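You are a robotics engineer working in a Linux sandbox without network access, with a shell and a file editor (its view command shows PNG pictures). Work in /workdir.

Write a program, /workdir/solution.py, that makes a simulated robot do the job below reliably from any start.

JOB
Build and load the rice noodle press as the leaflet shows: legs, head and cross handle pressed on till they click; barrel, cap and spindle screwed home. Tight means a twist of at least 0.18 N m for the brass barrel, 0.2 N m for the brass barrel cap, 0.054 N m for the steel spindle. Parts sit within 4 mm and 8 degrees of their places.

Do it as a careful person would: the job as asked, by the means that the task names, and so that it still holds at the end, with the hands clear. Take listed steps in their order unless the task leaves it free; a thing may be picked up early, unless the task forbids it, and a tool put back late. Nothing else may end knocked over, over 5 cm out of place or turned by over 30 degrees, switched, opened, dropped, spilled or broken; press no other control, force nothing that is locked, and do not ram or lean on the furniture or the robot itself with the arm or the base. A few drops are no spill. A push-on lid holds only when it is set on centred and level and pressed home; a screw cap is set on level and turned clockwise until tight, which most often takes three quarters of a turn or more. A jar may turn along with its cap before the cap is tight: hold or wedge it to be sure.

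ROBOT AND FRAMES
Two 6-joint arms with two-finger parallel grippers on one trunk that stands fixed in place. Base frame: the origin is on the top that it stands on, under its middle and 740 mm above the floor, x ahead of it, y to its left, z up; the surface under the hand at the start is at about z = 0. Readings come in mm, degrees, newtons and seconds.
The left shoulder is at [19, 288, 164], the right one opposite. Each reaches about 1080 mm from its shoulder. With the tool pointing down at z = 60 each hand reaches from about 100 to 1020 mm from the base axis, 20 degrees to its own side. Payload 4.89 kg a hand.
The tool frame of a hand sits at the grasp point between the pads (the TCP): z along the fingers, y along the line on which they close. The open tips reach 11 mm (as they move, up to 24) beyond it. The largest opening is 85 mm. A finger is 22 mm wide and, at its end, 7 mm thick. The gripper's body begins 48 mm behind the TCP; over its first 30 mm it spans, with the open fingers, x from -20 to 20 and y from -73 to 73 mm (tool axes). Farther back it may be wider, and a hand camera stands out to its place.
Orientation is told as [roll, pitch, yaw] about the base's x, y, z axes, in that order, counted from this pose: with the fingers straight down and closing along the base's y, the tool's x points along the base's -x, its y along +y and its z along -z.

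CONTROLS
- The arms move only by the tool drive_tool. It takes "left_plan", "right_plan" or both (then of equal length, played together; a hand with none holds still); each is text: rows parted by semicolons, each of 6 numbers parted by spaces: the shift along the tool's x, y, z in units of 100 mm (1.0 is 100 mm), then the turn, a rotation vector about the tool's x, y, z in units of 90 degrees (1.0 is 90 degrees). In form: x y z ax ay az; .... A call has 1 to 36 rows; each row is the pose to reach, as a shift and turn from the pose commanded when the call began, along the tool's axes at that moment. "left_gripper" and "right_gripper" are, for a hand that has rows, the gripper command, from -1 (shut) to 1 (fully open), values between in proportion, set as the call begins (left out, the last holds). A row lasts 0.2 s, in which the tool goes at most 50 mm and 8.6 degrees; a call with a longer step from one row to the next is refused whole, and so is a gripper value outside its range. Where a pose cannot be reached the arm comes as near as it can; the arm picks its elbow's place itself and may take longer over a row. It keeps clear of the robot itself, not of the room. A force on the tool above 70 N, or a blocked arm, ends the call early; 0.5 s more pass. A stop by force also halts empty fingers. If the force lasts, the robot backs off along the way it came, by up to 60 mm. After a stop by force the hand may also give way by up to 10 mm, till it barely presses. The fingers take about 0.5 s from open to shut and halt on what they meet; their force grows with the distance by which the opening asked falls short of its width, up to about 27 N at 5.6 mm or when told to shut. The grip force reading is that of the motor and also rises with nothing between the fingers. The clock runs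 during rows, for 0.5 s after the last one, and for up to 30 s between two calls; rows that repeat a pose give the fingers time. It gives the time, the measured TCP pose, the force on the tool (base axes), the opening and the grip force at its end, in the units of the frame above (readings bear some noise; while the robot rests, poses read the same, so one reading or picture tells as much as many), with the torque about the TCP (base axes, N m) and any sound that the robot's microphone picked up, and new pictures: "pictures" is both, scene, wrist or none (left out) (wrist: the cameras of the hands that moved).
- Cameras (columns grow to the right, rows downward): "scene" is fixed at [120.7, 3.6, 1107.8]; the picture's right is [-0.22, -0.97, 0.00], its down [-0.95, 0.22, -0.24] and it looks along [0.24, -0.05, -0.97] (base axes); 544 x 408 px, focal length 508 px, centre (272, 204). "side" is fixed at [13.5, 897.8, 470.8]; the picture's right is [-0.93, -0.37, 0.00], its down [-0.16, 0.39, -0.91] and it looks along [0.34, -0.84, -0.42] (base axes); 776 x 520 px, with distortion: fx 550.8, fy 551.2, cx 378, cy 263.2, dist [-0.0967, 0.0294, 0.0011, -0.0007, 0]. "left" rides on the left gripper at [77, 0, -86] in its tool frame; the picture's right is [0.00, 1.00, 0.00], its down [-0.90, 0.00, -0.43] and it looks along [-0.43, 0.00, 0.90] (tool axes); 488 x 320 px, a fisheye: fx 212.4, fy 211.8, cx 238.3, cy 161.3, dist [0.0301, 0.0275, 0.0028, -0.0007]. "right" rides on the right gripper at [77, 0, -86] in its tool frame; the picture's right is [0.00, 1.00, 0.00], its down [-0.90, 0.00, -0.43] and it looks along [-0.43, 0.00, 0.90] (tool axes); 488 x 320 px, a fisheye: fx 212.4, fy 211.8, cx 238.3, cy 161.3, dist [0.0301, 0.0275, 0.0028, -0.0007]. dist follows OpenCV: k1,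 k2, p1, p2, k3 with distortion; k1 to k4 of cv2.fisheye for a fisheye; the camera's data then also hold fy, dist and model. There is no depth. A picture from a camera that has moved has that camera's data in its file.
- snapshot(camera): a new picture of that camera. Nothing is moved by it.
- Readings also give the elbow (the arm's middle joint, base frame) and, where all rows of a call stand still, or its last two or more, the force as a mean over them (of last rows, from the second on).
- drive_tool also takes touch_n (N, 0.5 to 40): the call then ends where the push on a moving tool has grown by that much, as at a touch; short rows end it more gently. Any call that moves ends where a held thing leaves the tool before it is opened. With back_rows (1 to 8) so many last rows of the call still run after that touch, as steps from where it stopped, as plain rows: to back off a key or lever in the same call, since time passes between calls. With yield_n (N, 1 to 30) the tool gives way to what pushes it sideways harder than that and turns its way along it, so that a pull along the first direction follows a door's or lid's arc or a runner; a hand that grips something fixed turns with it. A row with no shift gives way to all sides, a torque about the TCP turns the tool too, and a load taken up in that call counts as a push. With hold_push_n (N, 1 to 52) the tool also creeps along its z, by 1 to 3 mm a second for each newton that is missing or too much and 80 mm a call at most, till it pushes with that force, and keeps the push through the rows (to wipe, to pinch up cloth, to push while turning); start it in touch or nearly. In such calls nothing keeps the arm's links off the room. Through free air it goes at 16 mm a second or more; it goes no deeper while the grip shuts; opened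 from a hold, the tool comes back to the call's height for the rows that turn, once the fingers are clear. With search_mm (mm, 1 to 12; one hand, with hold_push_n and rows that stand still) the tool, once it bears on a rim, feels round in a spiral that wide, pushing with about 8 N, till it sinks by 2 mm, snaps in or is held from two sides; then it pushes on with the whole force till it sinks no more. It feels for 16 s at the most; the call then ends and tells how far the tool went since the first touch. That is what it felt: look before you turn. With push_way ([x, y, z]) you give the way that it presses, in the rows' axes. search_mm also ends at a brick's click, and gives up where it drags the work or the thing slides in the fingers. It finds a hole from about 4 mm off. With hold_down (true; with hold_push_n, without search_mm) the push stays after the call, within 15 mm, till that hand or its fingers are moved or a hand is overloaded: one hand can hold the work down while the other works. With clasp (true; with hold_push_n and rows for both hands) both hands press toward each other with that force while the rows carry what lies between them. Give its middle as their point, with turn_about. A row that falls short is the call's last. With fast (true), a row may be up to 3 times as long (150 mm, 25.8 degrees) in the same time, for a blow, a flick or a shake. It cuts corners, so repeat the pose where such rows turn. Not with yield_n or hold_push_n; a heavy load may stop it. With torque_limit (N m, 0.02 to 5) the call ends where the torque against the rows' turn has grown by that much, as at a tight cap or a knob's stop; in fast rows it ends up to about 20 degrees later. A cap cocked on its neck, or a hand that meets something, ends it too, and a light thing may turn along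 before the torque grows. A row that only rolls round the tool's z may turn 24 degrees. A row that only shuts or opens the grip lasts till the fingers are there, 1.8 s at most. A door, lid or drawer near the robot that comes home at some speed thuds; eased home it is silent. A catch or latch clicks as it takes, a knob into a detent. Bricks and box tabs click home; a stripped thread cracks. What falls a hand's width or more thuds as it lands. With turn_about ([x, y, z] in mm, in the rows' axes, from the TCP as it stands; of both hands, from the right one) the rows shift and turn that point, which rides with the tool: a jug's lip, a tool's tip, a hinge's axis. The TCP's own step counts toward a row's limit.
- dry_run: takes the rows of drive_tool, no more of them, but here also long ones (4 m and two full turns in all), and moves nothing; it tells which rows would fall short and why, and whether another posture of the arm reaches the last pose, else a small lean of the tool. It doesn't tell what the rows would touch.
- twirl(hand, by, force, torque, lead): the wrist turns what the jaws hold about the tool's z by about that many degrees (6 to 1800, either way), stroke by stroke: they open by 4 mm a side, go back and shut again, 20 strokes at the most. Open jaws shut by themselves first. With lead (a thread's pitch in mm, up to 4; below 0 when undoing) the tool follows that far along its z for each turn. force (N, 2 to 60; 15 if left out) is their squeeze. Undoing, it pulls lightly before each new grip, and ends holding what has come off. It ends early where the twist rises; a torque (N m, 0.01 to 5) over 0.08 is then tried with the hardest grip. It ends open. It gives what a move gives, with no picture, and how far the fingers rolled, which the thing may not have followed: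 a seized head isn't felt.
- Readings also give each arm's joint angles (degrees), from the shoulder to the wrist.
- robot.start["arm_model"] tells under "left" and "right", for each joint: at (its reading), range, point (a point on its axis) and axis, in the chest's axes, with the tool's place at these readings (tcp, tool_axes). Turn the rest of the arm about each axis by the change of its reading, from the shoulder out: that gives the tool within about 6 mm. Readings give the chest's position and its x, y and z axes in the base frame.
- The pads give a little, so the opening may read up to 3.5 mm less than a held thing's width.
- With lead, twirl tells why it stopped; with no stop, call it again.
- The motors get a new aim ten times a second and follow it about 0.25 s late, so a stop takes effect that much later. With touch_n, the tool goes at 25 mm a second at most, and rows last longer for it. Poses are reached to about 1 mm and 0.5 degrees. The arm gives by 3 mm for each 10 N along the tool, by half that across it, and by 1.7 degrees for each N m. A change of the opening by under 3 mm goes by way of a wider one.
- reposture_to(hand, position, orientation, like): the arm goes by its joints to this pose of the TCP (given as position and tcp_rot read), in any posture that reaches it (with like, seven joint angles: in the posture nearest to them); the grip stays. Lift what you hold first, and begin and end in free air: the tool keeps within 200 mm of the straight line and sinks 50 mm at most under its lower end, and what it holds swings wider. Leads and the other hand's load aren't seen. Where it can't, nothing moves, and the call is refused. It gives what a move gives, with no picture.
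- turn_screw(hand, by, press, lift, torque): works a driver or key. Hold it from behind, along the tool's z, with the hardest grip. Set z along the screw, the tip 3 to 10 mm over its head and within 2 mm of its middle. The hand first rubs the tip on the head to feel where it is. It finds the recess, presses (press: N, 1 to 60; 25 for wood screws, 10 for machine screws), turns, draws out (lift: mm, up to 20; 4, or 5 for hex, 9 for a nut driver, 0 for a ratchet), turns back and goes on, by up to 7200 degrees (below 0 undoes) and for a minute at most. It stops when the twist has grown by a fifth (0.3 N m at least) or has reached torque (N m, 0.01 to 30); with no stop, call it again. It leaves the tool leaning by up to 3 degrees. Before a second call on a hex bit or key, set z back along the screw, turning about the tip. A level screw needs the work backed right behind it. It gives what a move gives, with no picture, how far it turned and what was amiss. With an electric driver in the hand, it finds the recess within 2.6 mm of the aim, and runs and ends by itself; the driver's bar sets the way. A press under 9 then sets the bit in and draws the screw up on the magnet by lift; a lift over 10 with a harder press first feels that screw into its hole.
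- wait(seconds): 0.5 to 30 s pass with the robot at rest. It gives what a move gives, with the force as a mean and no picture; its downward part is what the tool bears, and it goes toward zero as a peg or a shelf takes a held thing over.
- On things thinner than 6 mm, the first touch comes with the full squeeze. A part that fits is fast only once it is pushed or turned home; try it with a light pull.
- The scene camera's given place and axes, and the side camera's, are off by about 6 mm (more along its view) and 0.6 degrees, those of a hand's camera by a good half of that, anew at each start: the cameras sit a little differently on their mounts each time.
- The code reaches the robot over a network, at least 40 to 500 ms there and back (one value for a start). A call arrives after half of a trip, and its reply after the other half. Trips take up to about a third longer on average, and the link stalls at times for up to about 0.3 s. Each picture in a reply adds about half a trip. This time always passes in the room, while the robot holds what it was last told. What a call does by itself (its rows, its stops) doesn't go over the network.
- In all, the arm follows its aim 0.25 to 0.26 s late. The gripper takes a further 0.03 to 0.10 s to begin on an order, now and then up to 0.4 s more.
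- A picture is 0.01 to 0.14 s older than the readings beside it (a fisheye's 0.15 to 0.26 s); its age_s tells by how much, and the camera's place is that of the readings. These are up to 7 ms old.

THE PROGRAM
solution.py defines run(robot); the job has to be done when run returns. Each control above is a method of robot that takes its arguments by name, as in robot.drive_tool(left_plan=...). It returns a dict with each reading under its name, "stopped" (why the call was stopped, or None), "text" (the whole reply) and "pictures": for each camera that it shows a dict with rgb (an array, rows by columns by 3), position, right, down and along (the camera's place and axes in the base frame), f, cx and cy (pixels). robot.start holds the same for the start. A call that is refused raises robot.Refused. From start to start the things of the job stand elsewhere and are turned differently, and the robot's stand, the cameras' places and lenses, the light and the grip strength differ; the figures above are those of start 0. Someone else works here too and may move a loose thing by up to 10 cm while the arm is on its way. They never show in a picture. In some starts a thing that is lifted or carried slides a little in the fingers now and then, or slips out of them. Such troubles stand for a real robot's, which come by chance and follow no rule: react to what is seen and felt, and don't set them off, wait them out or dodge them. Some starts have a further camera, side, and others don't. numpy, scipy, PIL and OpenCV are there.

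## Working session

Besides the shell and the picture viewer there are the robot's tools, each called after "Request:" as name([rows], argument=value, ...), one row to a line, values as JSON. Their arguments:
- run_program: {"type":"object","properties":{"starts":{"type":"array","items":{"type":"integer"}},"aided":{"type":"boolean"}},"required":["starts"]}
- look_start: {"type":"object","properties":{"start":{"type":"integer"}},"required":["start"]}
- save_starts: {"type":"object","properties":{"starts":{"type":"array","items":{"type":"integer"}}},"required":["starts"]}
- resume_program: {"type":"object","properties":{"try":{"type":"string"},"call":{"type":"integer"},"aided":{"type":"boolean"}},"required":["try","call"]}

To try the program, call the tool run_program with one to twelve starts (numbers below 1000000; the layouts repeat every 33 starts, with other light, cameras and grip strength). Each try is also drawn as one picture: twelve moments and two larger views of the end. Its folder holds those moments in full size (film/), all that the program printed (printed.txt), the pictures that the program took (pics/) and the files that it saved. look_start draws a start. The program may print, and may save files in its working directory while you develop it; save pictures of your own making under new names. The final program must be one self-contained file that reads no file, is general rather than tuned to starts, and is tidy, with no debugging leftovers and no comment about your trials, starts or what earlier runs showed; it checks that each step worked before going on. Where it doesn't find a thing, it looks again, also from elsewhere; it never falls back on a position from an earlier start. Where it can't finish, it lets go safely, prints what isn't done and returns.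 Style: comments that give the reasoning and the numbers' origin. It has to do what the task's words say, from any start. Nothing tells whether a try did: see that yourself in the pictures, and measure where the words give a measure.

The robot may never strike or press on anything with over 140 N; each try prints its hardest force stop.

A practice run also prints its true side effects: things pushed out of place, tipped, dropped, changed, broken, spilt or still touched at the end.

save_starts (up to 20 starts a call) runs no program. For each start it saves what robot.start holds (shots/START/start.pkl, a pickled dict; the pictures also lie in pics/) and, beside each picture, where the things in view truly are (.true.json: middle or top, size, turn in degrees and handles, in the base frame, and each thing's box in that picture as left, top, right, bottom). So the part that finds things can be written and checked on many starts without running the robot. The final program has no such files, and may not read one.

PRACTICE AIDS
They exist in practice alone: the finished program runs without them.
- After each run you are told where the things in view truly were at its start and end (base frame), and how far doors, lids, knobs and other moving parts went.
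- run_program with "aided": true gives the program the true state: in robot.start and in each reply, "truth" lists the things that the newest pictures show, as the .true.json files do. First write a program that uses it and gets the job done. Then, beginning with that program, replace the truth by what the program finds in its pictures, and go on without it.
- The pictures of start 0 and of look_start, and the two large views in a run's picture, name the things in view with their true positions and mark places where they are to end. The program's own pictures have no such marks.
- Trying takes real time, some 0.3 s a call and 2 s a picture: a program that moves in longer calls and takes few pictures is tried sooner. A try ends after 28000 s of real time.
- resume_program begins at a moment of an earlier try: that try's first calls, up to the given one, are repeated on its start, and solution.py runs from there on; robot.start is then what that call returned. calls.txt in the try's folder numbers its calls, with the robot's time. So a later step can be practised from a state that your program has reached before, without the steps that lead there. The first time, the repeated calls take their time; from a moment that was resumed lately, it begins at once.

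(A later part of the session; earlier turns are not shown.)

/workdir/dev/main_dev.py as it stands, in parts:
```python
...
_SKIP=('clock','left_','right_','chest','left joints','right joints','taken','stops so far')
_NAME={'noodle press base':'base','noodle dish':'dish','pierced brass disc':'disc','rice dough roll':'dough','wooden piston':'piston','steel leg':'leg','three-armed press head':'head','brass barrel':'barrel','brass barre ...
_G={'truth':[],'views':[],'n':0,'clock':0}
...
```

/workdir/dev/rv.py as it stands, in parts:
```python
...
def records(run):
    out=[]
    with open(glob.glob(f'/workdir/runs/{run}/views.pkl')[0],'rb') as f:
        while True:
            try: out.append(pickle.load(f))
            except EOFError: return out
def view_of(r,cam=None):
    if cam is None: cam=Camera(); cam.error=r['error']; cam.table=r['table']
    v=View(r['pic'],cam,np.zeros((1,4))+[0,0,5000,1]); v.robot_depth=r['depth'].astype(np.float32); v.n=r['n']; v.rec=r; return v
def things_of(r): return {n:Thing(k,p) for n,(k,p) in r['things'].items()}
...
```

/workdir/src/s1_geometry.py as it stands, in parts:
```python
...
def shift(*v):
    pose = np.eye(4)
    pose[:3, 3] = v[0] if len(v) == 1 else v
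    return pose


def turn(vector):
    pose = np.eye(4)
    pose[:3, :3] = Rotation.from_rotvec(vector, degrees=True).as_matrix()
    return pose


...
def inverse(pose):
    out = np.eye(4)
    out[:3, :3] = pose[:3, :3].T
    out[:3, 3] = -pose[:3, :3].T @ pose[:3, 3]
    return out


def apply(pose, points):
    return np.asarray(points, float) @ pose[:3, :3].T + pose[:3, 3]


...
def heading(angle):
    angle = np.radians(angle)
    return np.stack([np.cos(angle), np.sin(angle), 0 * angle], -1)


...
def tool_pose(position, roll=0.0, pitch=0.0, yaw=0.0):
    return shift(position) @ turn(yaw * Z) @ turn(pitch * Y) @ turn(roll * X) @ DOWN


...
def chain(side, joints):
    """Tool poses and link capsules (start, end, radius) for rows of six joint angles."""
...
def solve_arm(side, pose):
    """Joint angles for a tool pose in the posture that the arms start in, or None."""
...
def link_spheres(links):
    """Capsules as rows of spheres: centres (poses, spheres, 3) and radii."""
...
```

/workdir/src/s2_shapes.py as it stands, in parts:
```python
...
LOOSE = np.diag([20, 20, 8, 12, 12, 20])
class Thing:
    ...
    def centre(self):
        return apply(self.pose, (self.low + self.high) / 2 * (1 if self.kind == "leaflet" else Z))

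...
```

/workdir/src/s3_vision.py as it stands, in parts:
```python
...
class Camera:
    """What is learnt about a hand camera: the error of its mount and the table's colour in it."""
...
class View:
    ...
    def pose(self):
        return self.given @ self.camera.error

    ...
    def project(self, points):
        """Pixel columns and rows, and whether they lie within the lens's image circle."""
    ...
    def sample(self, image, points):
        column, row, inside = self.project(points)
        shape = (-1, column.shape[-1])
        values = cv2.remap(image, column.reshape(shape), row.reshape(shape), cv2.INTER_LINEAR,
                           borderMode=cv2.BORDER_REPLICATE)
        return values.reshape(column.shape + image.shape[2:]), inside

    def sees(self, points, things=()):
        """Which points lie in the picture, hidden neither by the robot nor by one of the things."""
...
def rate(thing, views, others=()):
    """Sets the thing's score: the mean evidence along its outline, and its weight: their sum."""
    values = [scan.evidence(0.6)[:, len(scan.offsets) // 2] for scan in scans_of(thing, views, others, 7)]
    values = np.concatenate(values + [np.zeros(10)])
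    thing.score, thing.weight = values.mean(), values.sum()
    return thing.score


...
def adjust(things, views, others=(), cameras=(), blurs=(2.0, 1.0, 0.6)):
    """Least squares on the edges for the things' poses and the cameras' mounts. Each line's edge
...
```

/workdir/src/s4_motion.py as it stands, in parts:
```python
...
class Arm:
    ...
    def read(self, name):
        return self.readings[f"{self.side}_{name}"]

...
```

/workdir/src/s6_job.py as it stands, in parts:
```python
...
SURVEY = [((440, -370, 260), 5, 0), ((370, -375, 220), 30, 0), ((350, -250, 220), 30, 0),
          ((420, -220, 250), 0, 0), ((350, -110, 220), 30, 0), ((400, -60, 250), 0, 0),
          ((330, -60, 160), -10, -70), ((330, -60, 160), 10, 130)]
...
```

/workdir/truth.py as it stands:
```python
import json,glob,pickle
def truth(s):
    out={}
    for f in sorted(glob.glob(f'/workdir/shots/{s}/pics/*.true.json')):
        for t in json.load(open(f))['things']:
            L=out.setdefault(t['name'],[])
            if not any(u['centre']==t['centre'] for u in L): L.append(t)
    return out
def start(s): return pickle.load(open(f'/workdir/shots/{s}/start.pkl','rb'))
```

View /tmp/a.png

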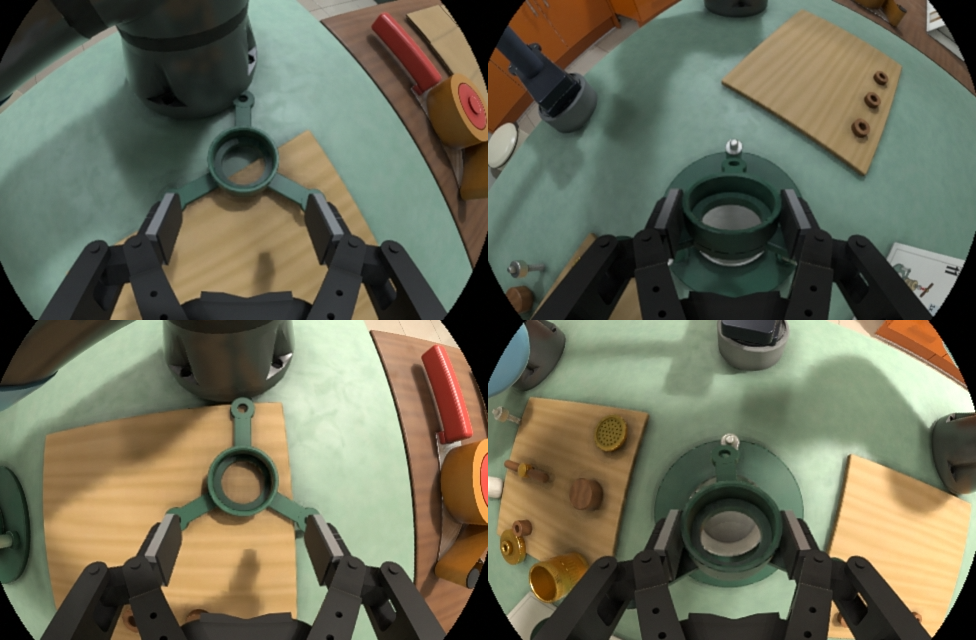

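```bash
cd /workdir && for f in runs/02[7-9]*/notes.txt; do awk -v f=$(basename $(dirname $f)) '/PLAN/{p=$0; n=split($0,a,", "); t=a[n-1]+0} /\] load /{ if(p!="" && t!=0){sub(/^[^ ]* PLAN/,"",p); l=$0; sub(/^[^ ]* /,"",l); print f,p,l}; p=""}' $f; done | cut -c1-190; cat dev/plan_test.py | head -40
```

```text
028_start27  spindle right ((47, 6), 30, 30, 0) 37  load 0.69 d [-0.4  0.  -0.3] [0. 0. 0.] err[-0.3  0.3  1.1] tilt 0/1
029_start0  head left ((17, 6), 255, 15, 0) 33  load 0.56/0.60  d [-0.5  0.2  0.7] [-0.1  0.1 -0. ] err[ 0.3  0.2 -0.7] tilt 0/1
029_start0  piston right ((20, 6), 30, 15, 0) 22  load 1.13/1.16  d [0.2 0.1 0.1] [-0.  -1.1 -0. ] err[ 0.3  0.2 -0.1] tilt 1/0
029_start0  cap right ((11.3, 2.5), 30, 15, 0) 34  load 0.76/0.89  d [-0.9  0.3  0.3] [-0.  -0.4 -0. ] err[0.5 0.9 0.4] tilt 0/3
029_start1  disc right ((4, 2.7), 30, 15, 0) 26  load 1.21/1.28  d [-0.4 -0.   0.2] [0.  0.7 0. ] err[ 0.3  0.4 -0.5] tilt 1/0
029_start1  dough right ((26, 5), 15, 45, 0) 61  load 0.81/0.92  d [ 0.2 -0.1  0.3] [ 0. -0.  0.] err[ 1.9  0.3 -1.5] tilt 0/0
029_start1  piston right ((20, 6), 345, 60, 0) 81  load 0.86/1.06  d [ 0.2  0.1 -0.5] [0.  0.1 0. ] err[ 0.9 -0.2 -3.2] tilt 0/3
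029_start11  head left ((17, 6), 255, 15, 0) 30  load 0.50/0.48  d [-0.5  0.5 -0.6] [-0.3 -0.1  0.2] err[-0.2 -1.2 -2.2] tilt 0/0
029_start11  disc right ((4, 2.7), 30, 15, 0) 26  load 1.29/1.29  d [ 0.2 -0.   0.1] [0. 0. 0.] err[ 0.5  0.2 -1.5] tilt 0/1
029_start11  dough right ((21, 4), 270, -45, 0) 80  load 0.08/0.46 SLID d [-0.3  0.1  3.6] [-0.1  1.7  0.1] err[ 2.  -1.  -0.2] tilt 2/176
029_start11  piston right ((20, 6), 105, -45, 0) 85  load 0.92/1.22  d [-1.3  0.   1.9] [ 0.  -2.6 -0. ] err[-0.5  0.2  0.7] tilt 3/175
029_start11  cap right ((11.3, 2.5), 210, -30, 0) 77  load 0.80/0.92  d [-0.9 -0.   1.1] [ 0.1  0.8 -0. ] err[ 0.9 -0.4  1.1] tilt 1/1
029_start14  head left ((17, 6), 345, 15, 0) 21  load 0.60/0.61  d [-0.3  0.4  0.2] [-0.3 -0.4  0. ] err[ 0.   0.7 -0.4] tilt 0/0
029_start14  barrel right ((54, 10), 30, 15, 0) 19  load 0.63/0.64  d [-0.8  0.2 -0.4] [-0.  -0.7 -0. ] err[-0.4  0.1  0. ] tilt 1/0
029_start14  piston right ((20, 6), 45, 45, 0) 62  load 1.03/1.04  d [-0.2  0.1 -0.1] [-0.  -0.1 -0. ] err[-0.1  0.6 -1.8] tilt 0/3
029_start14  cap right ((8, 5), 285, -15, 0) 20  load 0.72/0.81  d [1.9 0.2 0.8] [-0.  0.  0.] err[-0.4 -0.6  1.9] tilt 0/2
029_start20  head left ((17, 6), 345, 30, 0) 37  load 0.65/0.65  d [0.2 0.  0.2] [-0.1  0.   0.1] err[ 1.  -0.1 -1.2] tilt 0/0
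029_start20  piston right ((20, 6), 15, 30, 0) 40  load 1.29/0.94  d [-0.3 -0.2 -0.3] [ 0.  -0.1  0. ] err[ 1.1 -0.1 -0.9] tilt 0/0
029_start20  spindle right ((47, 3.5), 270, -60, 0) 83  load 0.53/0.62  d [0.8 0.1 1.1] [ 0.  -0.3 -0. ] err[-0.5  0.2  1. ] tilt 1/1
029_start24  head left ((17, 6), 300, 45, 0) 71  load -0.20/-0.07  d [-0.3  0.2 -0.3] [ 0.4  0.7 -0.5] err[ 1.4 -4.6 -3.1] tilt 1/43
029_start28  head left ((17, 6), 300, 30, 0) 47  load -0.11/0.00  d [-1.1 -0.  -0.7] [-0.7 -1.   1.2] err[ 2.8  1.4 -4.4] tilt 1/34
029_start3  head left ((17, 6), 0, 30, 0) 37  load 0.65/0.66  d [-0.1  0.2 -0.1] [-0.3 -0.3  0.2] err[ 1. -0. -1.] tilt 1/0
029_start3  piston right ((20, 6), 45, 60, 0) 78  load 0.73/0.96  d [ 0.2 -0.3 -0.7] [ 0.  -0.   0.1] err[ 0.2  0.1 -2.8] tilt 0/3
029_start3  cap right ((11.3, 2.5), 0, 30, 0) 60  load 1.17/1.18  d [ 0.4 -0.2  0.7] [-0.   0.1 -0. ] err[0.9 0.1 0.3] tilt 1/0
029_start30  head left ((17, 6), 255, 15, 0) 21  load 0.62/0.63  d [-1.6  0.  -0.2] [-0.  -0.4  0.1] err[ 0.4 -0.3 -1.1] tilt 0/0
029_start30  barrel right ((54, 10), 30, 30, 0) 40  load 0.84/0.84  d [-0.3  0.1 -0.1] [ 0. -0.  0.] err[-0.7  0.2 -1.1] tilt 0/0
029_start30  cap right ((11.3, 2.5), 45, 30, 0) 62  load 1.07/1.17  d [-0.   0.1  0.7] [-0.  0. -0.] err[-0.2 -0.5  1. ] tilt 0/1
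029_start8  head left ((17, 6), 345, 15, 0) 25  load 0.59/0.60  d [-0.7  0.8  0.2] [-0.5  0.   0.1] err[ 0.8  0.2 -1.1] tilt 1/0
029_start8  disc right ((4, 2.7), 30, 15, 0) 18  load 1.10/1.16  d [-0.6  0.6  0. ] [-0.1  1.3 -0. ] err[-0.4  0.6 -0.3] tilt 1/1
029_start8  barrel left ((42, 8), 285, 90, 0) 137  load 0.40/0.53  d [-0.9  0.2 -1.3] [-0.  -1.  -0.2] err[-0.3  0.4 -1.2] tilt 1/178
029_start8  piston right ((20, 6), 15, 45, 0) 57  load 1.03/1.16  d [1.  0.3 0.9] [0.  0.1 0. ] err[0.3 0.8 0.2] tilt 0/0
import sys,glob,time
sys.path.insert(0,'/workdir')
exec(open('/workdir/dev/ds.py').read().replace("s[123]*","s[12345]*"))
from truth import truth,start
def world(s):
    room=Room(); rd=dict(start(s)); rd['clicked']=0
    arms=[Arm(None,x,room,rd) for x in SIDES]; arms[0].other,arms[1].other=arms[1],arms[0]
    n=0; TT=truth(s)
    for L in truth(s).values():
        for t in L:
            if t['name'] not in NAME: continue
            th=true_thing(t); k=th.kind
            if t['tilt']>60: th.pose=shift(t['centre'])@turn((t['yaw']+90)*Z)@turn(t['tilt']*Y)@shift(0,0,-th.high[2]/2)
            elif t['tilt']>0:
                b=true_thing(TT.get('press frame board' if k in('head','dish') else 'press barrel board',TT['noodle press base'])[0]); c=th.pose[:3,3].copy(); l=apply(inverse(b.pose),c); j=np.argmax(abs(l[:2])-b.high[:2]); o=b.pose[:3,j]*np.sign(l[j])
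                th.pose=shift(c[0],c[1],0)@turn(np.cross(Z,o)*t['tilt'])@turn(yaw_of(th.pose)*Z)@shift(0,0,-th.high[2]/2); th.pose=shift(0,0,-lowest(th))@th.pose
            if k=='leg': n+=1; k=f'leg {n}'
            room.things[k]=th
    room.right_edge=min(-560,room.things['base'].pose[1,3]-600); room.left_edge=room.right_edge+1205
    return room,arms
if __name__=='__main__':
  for s in range(int(sys.argv[1]),int(sys.argv[2])):
    room,arms=world(s); out=[]; t0=time.time()
    for name in ['leg 1','leg 2','leg 3','dish','head','disc','barrel','dough','piston','cap','spindle','handle']:
        if name not in room.things: out.append(name+' absent'); continue
        th=room.things[name]; p=PARTS[th.kind]; P=room.things['base'].pose@(SOCKETS[int(name[-1])-1] if th.kind=='leg' else turn(90*Z*(name=='handle')))@shift(0,0,p.seat)
        pl=plan_move(arms,name,[P@turn(a*Z) for a in range(0,360,p.symmetry)],True)
        if pl.arm is None:
            sp=free_spots(room,name)[0]; p2=plan_move(arms,name,[shift(sp)@turn(a*Z) for a in range(0,360,15)],False); out.append(f'stage{sp} {p2.arm and p2.arm.side} {p2.grasp}')
        if pl.arm is None: out.append(f'{name}:NONE@{th.centre.round()}t{tilt_of(th.pose):.0f}')
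        elif pl.cost>55: out.append(f'{name}:{pl.arm.side[0]}{pl.grasp.tilt}/{pl.cost:.0f}')
        th.pose=P
    print(s,'%.0fs'%(time.time()-t0),*out,flush=True)
```

```bash
cd /workdir && cat > /tmp/a.py <<'E'
exec(open('dev/rv.py').read())
from truth import truth
for s in (8,13,18,24):
    T=truth(s); b=T['brass barrel'][0]; bo=T['press barrel board'][0]; print(s,b,bo['centre'],bo['yaw'])
ims=[]
for run in ('029_start8','029_start24','029_start14','029_start30'):
    R=records(run); c=[]
    for r in R:
        t=[t for t in r['truth'] if t['name']=='brass barrel']
        if not t or r['n']>230: continue
        cam=Camera(); cam.error=r['error']; v=view_of(r,cam); p=np.array(t[0]['centre']); d=np.linalg.norm(p-v.eye)
        side=abs((p-v.eye)[2]/d) if t[0]['tilt']<60 or t[0]['tilt']>120 else 0.3
        if v.sees(p[None])[0]: c.append((d*(0.5+side),d,r['n'],v,p,t[0]['tilt']))
    c.sort(key=lambda x:x[0]); row=[]
    for _,d,n,v,p,tl in c[:4]:
        x,y,_=v.project(p[None]); h=int(55/d*212); im=cv2.copyMakeBorder(v.picture['rgb'],h,h,h,h,0); x,y=int(x[0]),int(y[0]); im=cv2.resize(im[y:y+2*h,x:x+2*h],(300,300),interpolation=cv2.INTER_CUBIC)
        cv2.putText(im,f'{n} d{d:.0f} t{tl}',(3,14),0,.5,(255,0,0)); row.append(im)
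    ims.append(np.hstack(row))
cv2.imwrite('/tmp/a.png',np.vstack(ims)[...,::-1])
E
python3 /tmp/a.py
```

```text
8 {'name': 'brass barrel', 'centre': [221.0, -447.0, 25.0], 'size': [51.0, 51.0, 68.0], 'yaw': -2.0, 'tilt': 90, 'foot_top_z': [-5.0, 55.0], 'box': [-3, -19, 55, 34]} [308.0, -252.0, 17.0] -86.0
13 {'name': 'brass barrel', 'centre': [458.0, -129.0, 25.0], 'size': [51.0, 51.0, 68.0], 'yaw': 90.0, 'tilt': 90, 'foot_top_z': [-5.0, 55.0], 'box': [29, 68, 74, 118]} [278.0, -190.0, 17.0] -90.0
18 {'name': 'brass barrel', 'centre': [401.0, -442.0, 25.0], 'size': [51.0, 51.0, 68.0], 'yaw': -3.0, 'tilt': 90, 'foot_top_z': [-5.0, 55.0], 'box': [-18, 55, 20, 91]} [328.0, -240.0, 17.0] -90.0
24 {'name': 'brass barrel', 'centre': [402.0, -430.0, 25.0], 'size': [51.0, 51.0, 68.0], 'yaw': -2.0, 'tilt': 90, 'foot_top_z': [-5.0, 55.0], 'box': [-6, 44, 36, 83]} [328.0, -240.0, 17.0] -90.0
```

View /tmp/a.png

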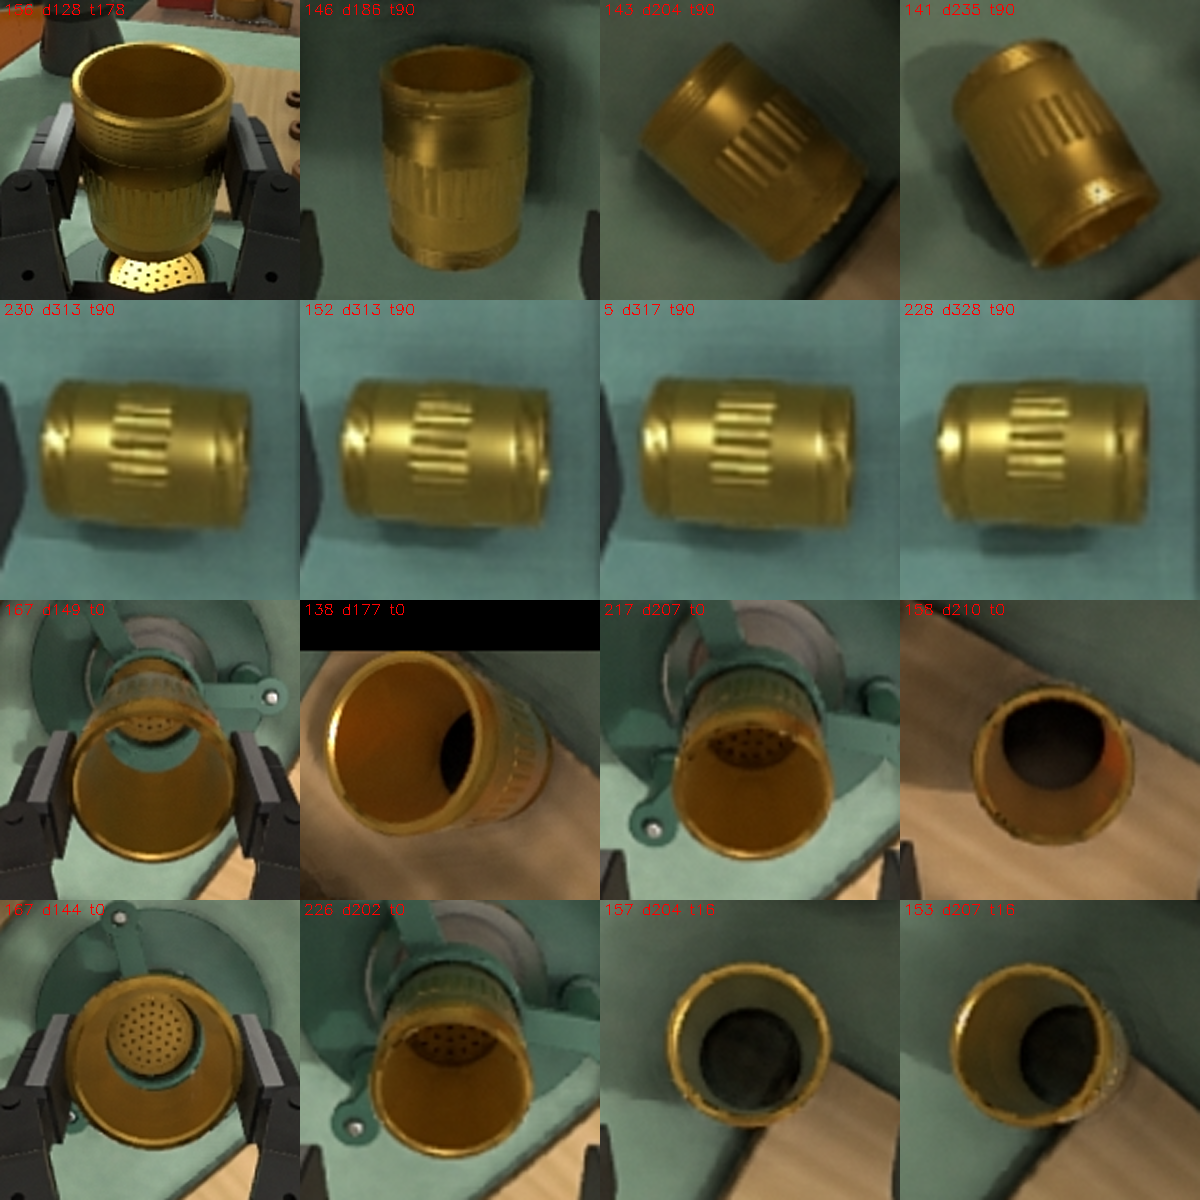

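```bash
cd /workdir && cat > /tmp/a.py <<'E'
exec(open('dev/rv.py').read())
def unwrap(th,v):
    l=apply(inverse(th.pose),v.eye); a0=np.degrees(np.arctan2(l[1],l[0]))
    a=a0+np.linspace(-55,55,130); z=np.linspace(72,-4,456)
    P=25.3*heading(a)[None]+z[:,None,None]*Z
    im=v.sample(v.rgb,apply(th.pose,P))[0]; im=im/np.percentile(im,97)*255
    im=np.clip(im,0,255).astype(np.uint8).copy()
    for k in range(0,69,2): im[int((72-k)*6),:10 if k%10==0 else 4]=(0,0,255)
    return im
row=[]
R=records('029_start8'); rs=[r for r in R if r['n'] in(141,143,146,156)]
cam=Camera(); cam.error=rs[-1]['error']; cam.table=rs[-1]['table']
V=[view_of(r,cam if r['side']==rs[-1]['side'] else None) for r in rs]
th=things_of(rs[2])['barrel']; print('my axis',th.pose[:3,2],th.centre); th.play=LOOSE; adjust([th],V[:3]); print(rate(th,V[:3]))
th.pose=th.pose@shift(0,0,68)@turn(180*X)
for v in V[:3]: row.append(unwrap(th,v))
th=things_of(rs[3])['barrel']; th.play=LOOSE*.2; adjust([th],V[3:]); th.pose=th.pose@shift(0,0,68)@turn(180*X); row.append(unwrap(th,V[3]))
for run in('029_start24','029_start0','029_start3','029_start30'):
    c=[]
    for r in records(run):
        if 'barrel' not in r['things'] or r['n']>235: continue
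        th=things_of(r)['barrel']; v=view_of(r); l=apply(inverse(th.pose),v.eye)-34*Z; d=np.linalg.norm(l)
        if v.sees(th.centre[None])[0] and th.centre[2]<100: c.append((d*d/np.hypot(*l[:2]),th,v))
    _,th,v=min(c,key=lambda x:x[0]); th.play=LOOSE*.1; adjust([th],[v]); row.append(unwrap(th,v)); print(run,v.n,th.pose[:3,2])
cv2.imwrite('/tmp/a.png',np.hstack(row)[...,::-1])
E
python3 /tmp/a.py
```

```text
my axis [ 0.03  1.   -0.02] [ 220.85 -447.08   23.84]
0.9073474377022448
029_start24 230 [ 0.04  1.   -0.05]
029_start0 101 [ 0. -0.  1.]
029_start3 47 [-0. -0.  1.]
029_start30 155 [ 0.   -0.28  0.96]
```

View /tmp/a.png

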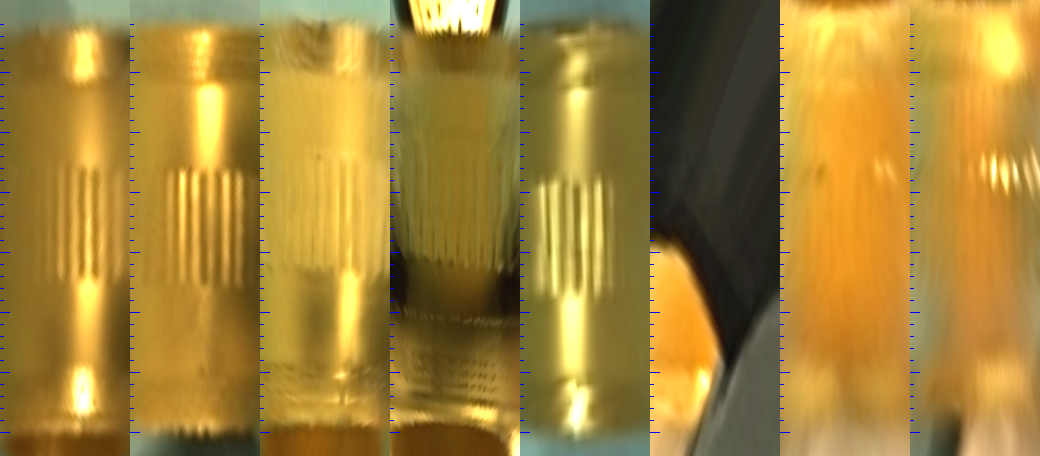

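```bash
cd /workdir && grep -A14 -m1 "PLAN handle" runs/029_start0/notes.txt | cut -c1-200; n=$(grep -m1 "PLAN handle" runs/029_start0/notes.txt | sed 's/^\[\([0-9]*\).*/\1/'); awk -v n=$n '/^#/{k=substr($1,2)+0; if(k>n+9 && k<n+22) print}' runs/029_start0/log.txt | cut -c1-330; grep -h "lower\|seated handle\|SEATED" runs/029*/notes.txt | grep -B1 handle | cut -c1-150
```

```text
[418|783] PLAN handle right ((9, 6), 0, 0, 0) 11 
[420|787] confirm handle 0.97 moved 0.3 err[-0.2  0.8 -0.6] tilt 0/0
[430|804] load 1.00/0.02  d [ 0.   0.1 -0.1] [-0.   1.4 -4.7] err[ 0.2  0.7 -0.5] tilt 1/1
[430|804] confirm base 1.24 moved 0.1 err[-0.4 -0.4 -1.4] tilt 1/0
[437|822] lower True calls 2 xyz [-0.1  3.9 -1.4] clicked 1
[442|831] NOT SEATED handle err[-0.3  0.3 -0.8] tilt 12/0 calls 3 clicked 4
[442|831] RAISE the handle can't be grasped where it is
[442|831] TROUBLE []
[442|831] RAISE the handle can't be grasped where it is
[442|831] TROUBLE []
[442|831] RAISE the handle can't be grasped where it is
[442|831] TROUBLE []
[442|831] RAISE the handle can't be grasped where it is
[442|831] TROUBLE []
[442|831] RAISE the handle can't be grasped where it is
#428 t=800.9 r2.5 drive right_plan=7r[8e-05 0.00016 -0.65 0 0 0] | [323.2, -294.5, 135.5] [0.0, -0.1, 89.8] F[-0.2, -0.5, 0.2] T0.0 w21.7 
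#429 t=804.3 r4.2 drive right_plan=13r[-3.01 0.0404 -1.46 -0.00023 -0.00539 0.0328] | [321.3, 6.3, 280.8] [0.1, -0.7, 87.1] F[-0.5, 0.2, -1.2] T0.01 w21.7 
#430 t=None r1.6 snaps camera=right 
#431 t=807.4 r2.9 drive right_plan=5r[0.0115 -0.00018 0.281 0.00028 -0.0165 0.0521] | [320.6, 7.7, 253.5] [0.1, -1.9, 82.5] F[-0.2, 1.2, 0.8] T0.01 w21.7 
#432 t=809.5 r2.2 drive touch_n=4 right_plan=7r[0.0041 -0.00025 0.12 0 -0 -0] | [320.9, 6.0, 241.6] [0.1, -1.9, 82.6] F[0.4, -0.8, -1.4] T-0.02 w21.7 
#433 t=810.5 r1.0 drive right_plan=1r[0.00146 0.00904 -0.0039 0 0 0] | [320.0, 6.3, 241.4] [0.1, -1.9, 82.6] F[0.3, 0.2, -0.7] T0.0 w21.7 
#434 t=811.4 r1.2 drive right_plan=1r[0.00268 0.00252 -0.00535 0 0 0] | [319.2, 5.6, 241.5] [0.1, -1.9, 82.6] F[-0.3, -0.1, -1.6] T0.01 w21.7 
#435 t=812.4 r1.1 drive right_plan=1r[-0.00287 -0.0024 -0.00447 0 0 0] | [319.5, 5.7, 242.5] [0.1, -1.9, 82.6] F[-0.6, -0.9, -0.7] T0.03 w21.7 
#436 t=814.7 r2.9 drive touch_n=12 right_plan=11r[0.00627 -0.00039 0.183 0 0 0] | [319.4, 5.7, 235.8] [0.1, -1.8, 82.6] F[0.6, -0.6, 0.1] T-0.02 w21.5 ["stopped in row 8 (right hand): the force on the tool changed by as much as was asked; the commanded pose now lies on the row's line, as far along as t"]
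#437 t=821.6 r13.2 drive hold_push_n=12 search_mm=3.5 push_way=[0.0314, -0.0017, 0.9995] right_plan=3r[0 0 0 0 0 0] | [319.5, 9.8, 225.8] [0.2, -1.6, 82.0] F[0.6, -1.7, -0.8] T-0.05 w21.5 ['the right tool went since the first touch: [-0.1, 2.4, -3.6]', 'heard: pop, pop, snap, pop, pop', 'stopped in row 3 (right hand): it sank an
#438 t=822.7 r2.1 drive right_plan=1r[0 0 0 0 0 0] right_gripper=-0.24705882352941178 | [319.6, 10.1, 226.6] [0.3, -1.6, 82.0] F[0.2, 0.2, 0.8] T-0.01 w31.7 ['heard: snap, snap, snap']
#439 t=825.2 r1.8 drive right_plan=9r[0 -0 -0.7 0 0 0] | [319.1, 9.3, 296.2] [0.3, -1.6, 82.0] F[0.4, -0.2, 0.5] T-0.01 w31.7 
[437|822] lower True calls 2 xyz [-0.1  3.9 -1.4] clicked 1
[442|831] NOT SEATED handle err[-0.3  0.3 -0.8] tilt 12/0 calls 3 clicked 4
--
[557|1144] lower True calls 1 xyz [ 1.2  0.1 -0.1] clicked 1
[560|1148] seated handle err[-0.6 -0.1 -1.7] tilt 0/0 calls 1 clicked 2
--
[515|1017] lower True calls 1 xyz [ 0.6 -1.9  0.8] clicked 2
[518|1020] seated handle err[ 0.6  1.7 -1.9] tilt 1/0 calls 1 clicked 2
--
[473|883] lower True calls 1 xyz [0.9 0.1 0.2] clicked 3
[476|887] seated handle err[-1.5 -0.1 -0.8] tilt 0/0 calls 1 clicked 3
--
[619|1331] lower True calls 1 xyz [ 0.3  0.5 -0.6] clicked 2
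[622|1336] seated handle err[-0.6 -0.9 -0.8] tilt 0/0 calls 1 clicked 0
--
[458|1011] lower True calls 1 xyz [-0.7  1.1 -0.8] clicked 5
[461|1016] seated handle err[ 0.7 -1.  -0.7] tilt 0/0 calls 1 clicked 5
--
[489|876] lower True calls 1 xyz [ 0.4 -0.4  0.3] clicked 0
[492|880] seated handle err[-1.   0.4 -1.1] tilt 0/0 calls 1 clicked 3
```

```bash
cd /workdir && cat > /tmp/a.py <<'E'
exec(open('dev/rv.py').read())
for run in sorted(glob.glob('runs/02[89]*')):
    run=run[5:]
    try: R=records(run)
    except Exception: continue
    out=None
    for r in R:
        T={t['name']:t for t in r['truth']}
        if 'noodle dish' in T and 'noodle press base' in T and 'head' in r['things']:
            d=np.array(T['noodle dish']['centre'])-T['noodle press base']['centre']
            if np.hypot(*d[:2])<20 and d[2]<15: out=(d-[0,0,8],T['noodle dish']['tilt'])
    print(run,out)
E
python3 /tmp/a.py; grep -h -A7 "PLAN dish" runs/029_start30/notes.txt runs/029_start11/notes.txt| cut -c1-160;  grep -h "screwed" runs/029*/notes.txt | sed 's/.*screwed //' | awk '{print $1, $(NF-4),$(NF-3),$(NF-2)}' | sort | tr '\n' ';'; grep -h "leant" runs/029_start3/log.txt | cut -c1-330; awk '/^#[1-4] /' runs/029_start3/log.txt | cut -c1-200; head -1 runs/029_start3/notes.txt | cut -c1-100;  grep -m1 survey runs/029_start3/notes.txt | cut -c1-100
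```

```text
028_start0 None
028_start27 (array([0., 2., 0.]), 0)
029_start0 (array([-1.,  0.,  0.]), 0)
029_start1 (array([0., 2., 0.]), 0)
029_start11 (array([0., 1., 0.]), 0)
029_start14 (array([-1.,  0.,  0.]), 0)
029_start2 None
029_start20 (array([-2.,  0.,  0.]), 0)
029_start22 None
029_start24 (array([-1., -1.,  0.]), 0)
029_start28 (array([-1., -1.,  0.]), 0)
029_start3 (array([ 0., -2.,  0.]), 0)
029_start30 (array([0., 3., 2.]), 2)
029_start8 (array([ 1., -1.,  0.]), 0)
[91|188] PLAN dish left ((15.5, 4), 330, 0, 0) 22 
[93|192] confirm dish 1.01 moved 0.2 err[-0.1 -0.7 -0. ] tilt 0/0
[101|206] load 0.77/0.87  d [-1.5 -0.2 -0.2] [ 0.6 -1.  -0.9] err[ 0.6 -2.5 -1.2] tilt 1/2
[101|206] confirm base 0.80 moved 0.5 err[ 0.3  0.  -1.4] tilt 0/0
[107|215] lower True calls 1 xyz [0.5 0.1 2.6] clicked 3
[110|218] seated dish err[ 0.4 -2.9 -2.6] tilt 0/2 calls 1 clicked 3
[110|218] PLAN head left ((17, 6), 255, 15, 0) 21 
[112|222] confirm head 0.94 moved 0.6 err[ 0.1  0.1 -0.8] tilt 0/0
--
[95|206] PLAN dish left ((14, 5), 285, 0, 0) 14 
[97|214] confirm dish 1.12 moved 0.3 err[ 1.  -1.   0.8] tilt 10/10
[107|231] load 0.57/0.96 SLID d [0.2 0.6 1.9] [2.3 2.8 0.1] err[ 0.3 -1.3 -0.7] tilt 3/3
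[107|231] confirm base 0.53 moved 0.5 err[ 0.1 -0.2 -1.6] tilt 0/0
[113|240] lower True calls 1 xyz [-0.2 -0.1 -0.5] clicked 3
[116|244] seated dish err[ 1.1 -1.2 -0.8] tilt 0/0 calls 1 clicked 3
[120|252] inspect head 0.74 tilt 8 err[ 0.6  0.1 -3.1] tilt 8/8
[120|252] PLAN head left ((17, 6), 255, 15, 0) 30 
barrel -0.01, 0.09, 0.34];barrel 0.01, 0.11, 0.33];barrel 0.02, -0.02, 0.39];barrel 0.03, 0.02, 0.28];barrel 0.03, 0.1, 0.49];barrel 0.04, 0.08, 0.21];barrel 0.05, 0.05, 0.29];barrel 0.07, 0.08, 0.32];cap 0.0, 0.03, 0.38];cap 0.0, 0.1, 0.29];cap 0.01, 0.04, 0.44];cap 0.01, 0.06, 0.33];cap 0.02, 0.03, 0.4];cap 0.04, 0.0, 0.24];cap 0.04, 0.01, 0.35];spindle -0.01, 0.02, 0.25];spindle -0.02, 0.04, 0.24];spindle -0.03, -0.07, 0.17];spindle 0.0, 0.06, 0.13];spindle 0.02, -0.03, 0.19];spindle 0.02, 0.03, 0.08];spindle 0.02, 0.06, 0.08];#4 t=11.4 r3.5 drive right_plan=8r[0.662 -0.05 0.459 0 0.278 0] right_gripper=1.0 | [371.4, -376.3, 220.3] [-0.1, 30.0, -0.2] F[0.0, 0.3, 0.5] T0.02 w85.2 ['the right forearm leant on something, up to 10 N']
* [4|11] !! ['the right forearm leant on something, up to 10 N']
#1 t=6.0 r7.2 drive left_plan=17r[2.59 2.98 -2.94 0 0 0.00111] | [290.7, 407.8, 538.0] [0.1, 0.0, -0.3] F[-0.1, 0.3, 0.3] T0.01 w85.4 
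#2 t=8.1 r3.4 drive right_plan=6r[0.155 -0.426 0.48 -0 0.0556 -0] right_gripper=1.0 | [438.0, -370.7, 259.5] [0.0, 5.0, 0.1] F[0.0, -0.1, 0.6] T0.03 w85.2 
#3 t=None r2.1 snaps camera=right 
#4 t=11.4 r3.5 drive right_plan=8r[0.662 -0.05 0.459 0 0.278 0] right_gripper=1.0 | [371.4, -376.3, 220.3] [-0.1, 30.0, -0.2] F[0.0, 0.3, 0.5] T0.02 w85.2 ['the right forearm leant on something, up to
[4|11] !! ['the right forearm leant on something, up to 10 N']
[36|80] survey -525.0 580.0 doubted {'spindle'} [array([ 0.3,  1.6, -2.9,  0.1,  0.2,  0.2]), array(
```

```bash
cd /workdir && cat > /tmp/a.py <<'E'
exec(open('dev/rv.py').read())
from truth import start
for place,pitch,yaw in SURVEY+[((290,-410,540),0,0),((528,-373,340),0,0)]:
    j=solve_arm('right',tool_pose(place,0,pitch,yaw)); c,r=link_spheres(chain('right',j)[1][2:]); print(place,pitch,j.round(),(c[0,:,1]-r).min().round())
for s in range(33):
    st=start(s); j=np.delete(st['right_joint angles'],2); c,r=link_spheres(chain('right',j)[1][2:]); print((s,int((c[0,:,1]-r).min())),end=' ')
print()
R=records('029_start3'); ims=[r['pic']['rgb'] for r in R[:2]]
cv2.imwrite('/tmp/a.png',np.hstack(ims)[...,::-1])
E
python3 /tmp/a.py; for f in runs/02[89]*/notes.txt; do grep -m1 survey $f | awk '{printf "%s/%s ",$3,$4}'; done
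```

```text
(440, -370, 260) 5 [-12. -14. 114.  95.  91. -12.] -535.0
(370, -375, 220) 30 [-12.  -7. 113.  76.  96. -10.] -543.0
(350, -250, 220) 30 [  5.  -5. 111.  76.  88.   4.] -478.0
(420, -220, 250) 0 [ 10. -13. 115. 103.  90.  10.] -491.0
(350, -110, 220) 30 [ 22.   4. 102.  78.  79.  19.] -463.0
(400, -60, 250) 0 [ 31.  -0. 105. 104.  90.  31.] -477.0
(330, -60, 160) -10 [ 41.   1. 117. 114.  99. 111.] -470.0
(330, -60, 160) 10 [ 41.  -0. 119. 119. 100. -89.] -477.0
(290, -410, 540) 0 [-33. -30.  80.  50.  90. -33.] -521.0
(528, -373, 340) 0 [-11.  -6.  96.  91.  90. -11.] -541.0
(0, -540) (1, -577) (2, -521) (3, -505) (4, -499) (5, -542) (6, -524) (7, -474) (8, -527) (9, -520) (10, -535) (11, -475) (12, -578) (13, -475) (14, -584) (15, -554) (16, -546) (17, -526) (18, -508) (19, -475) (20, -516) (21, -536) (22, -554) (23, -510) (24, -527) (25, -475) (26, -476) (27, -495) (28, -577) (29, -552) (30, -529) (31, -510) (32, -519) 
-570.0/480.0 -575.0/480.0 -570.0/480.0 -725.0/480.0 -730.0/480.0 -565.0/480.0 -575.0/480.0 -580.0/480.0 -675.0/480.0 -575.0/480.0 -570.0/525.0 -525.0/580.0 -570.0/480.0 -565.0/510.0 
```

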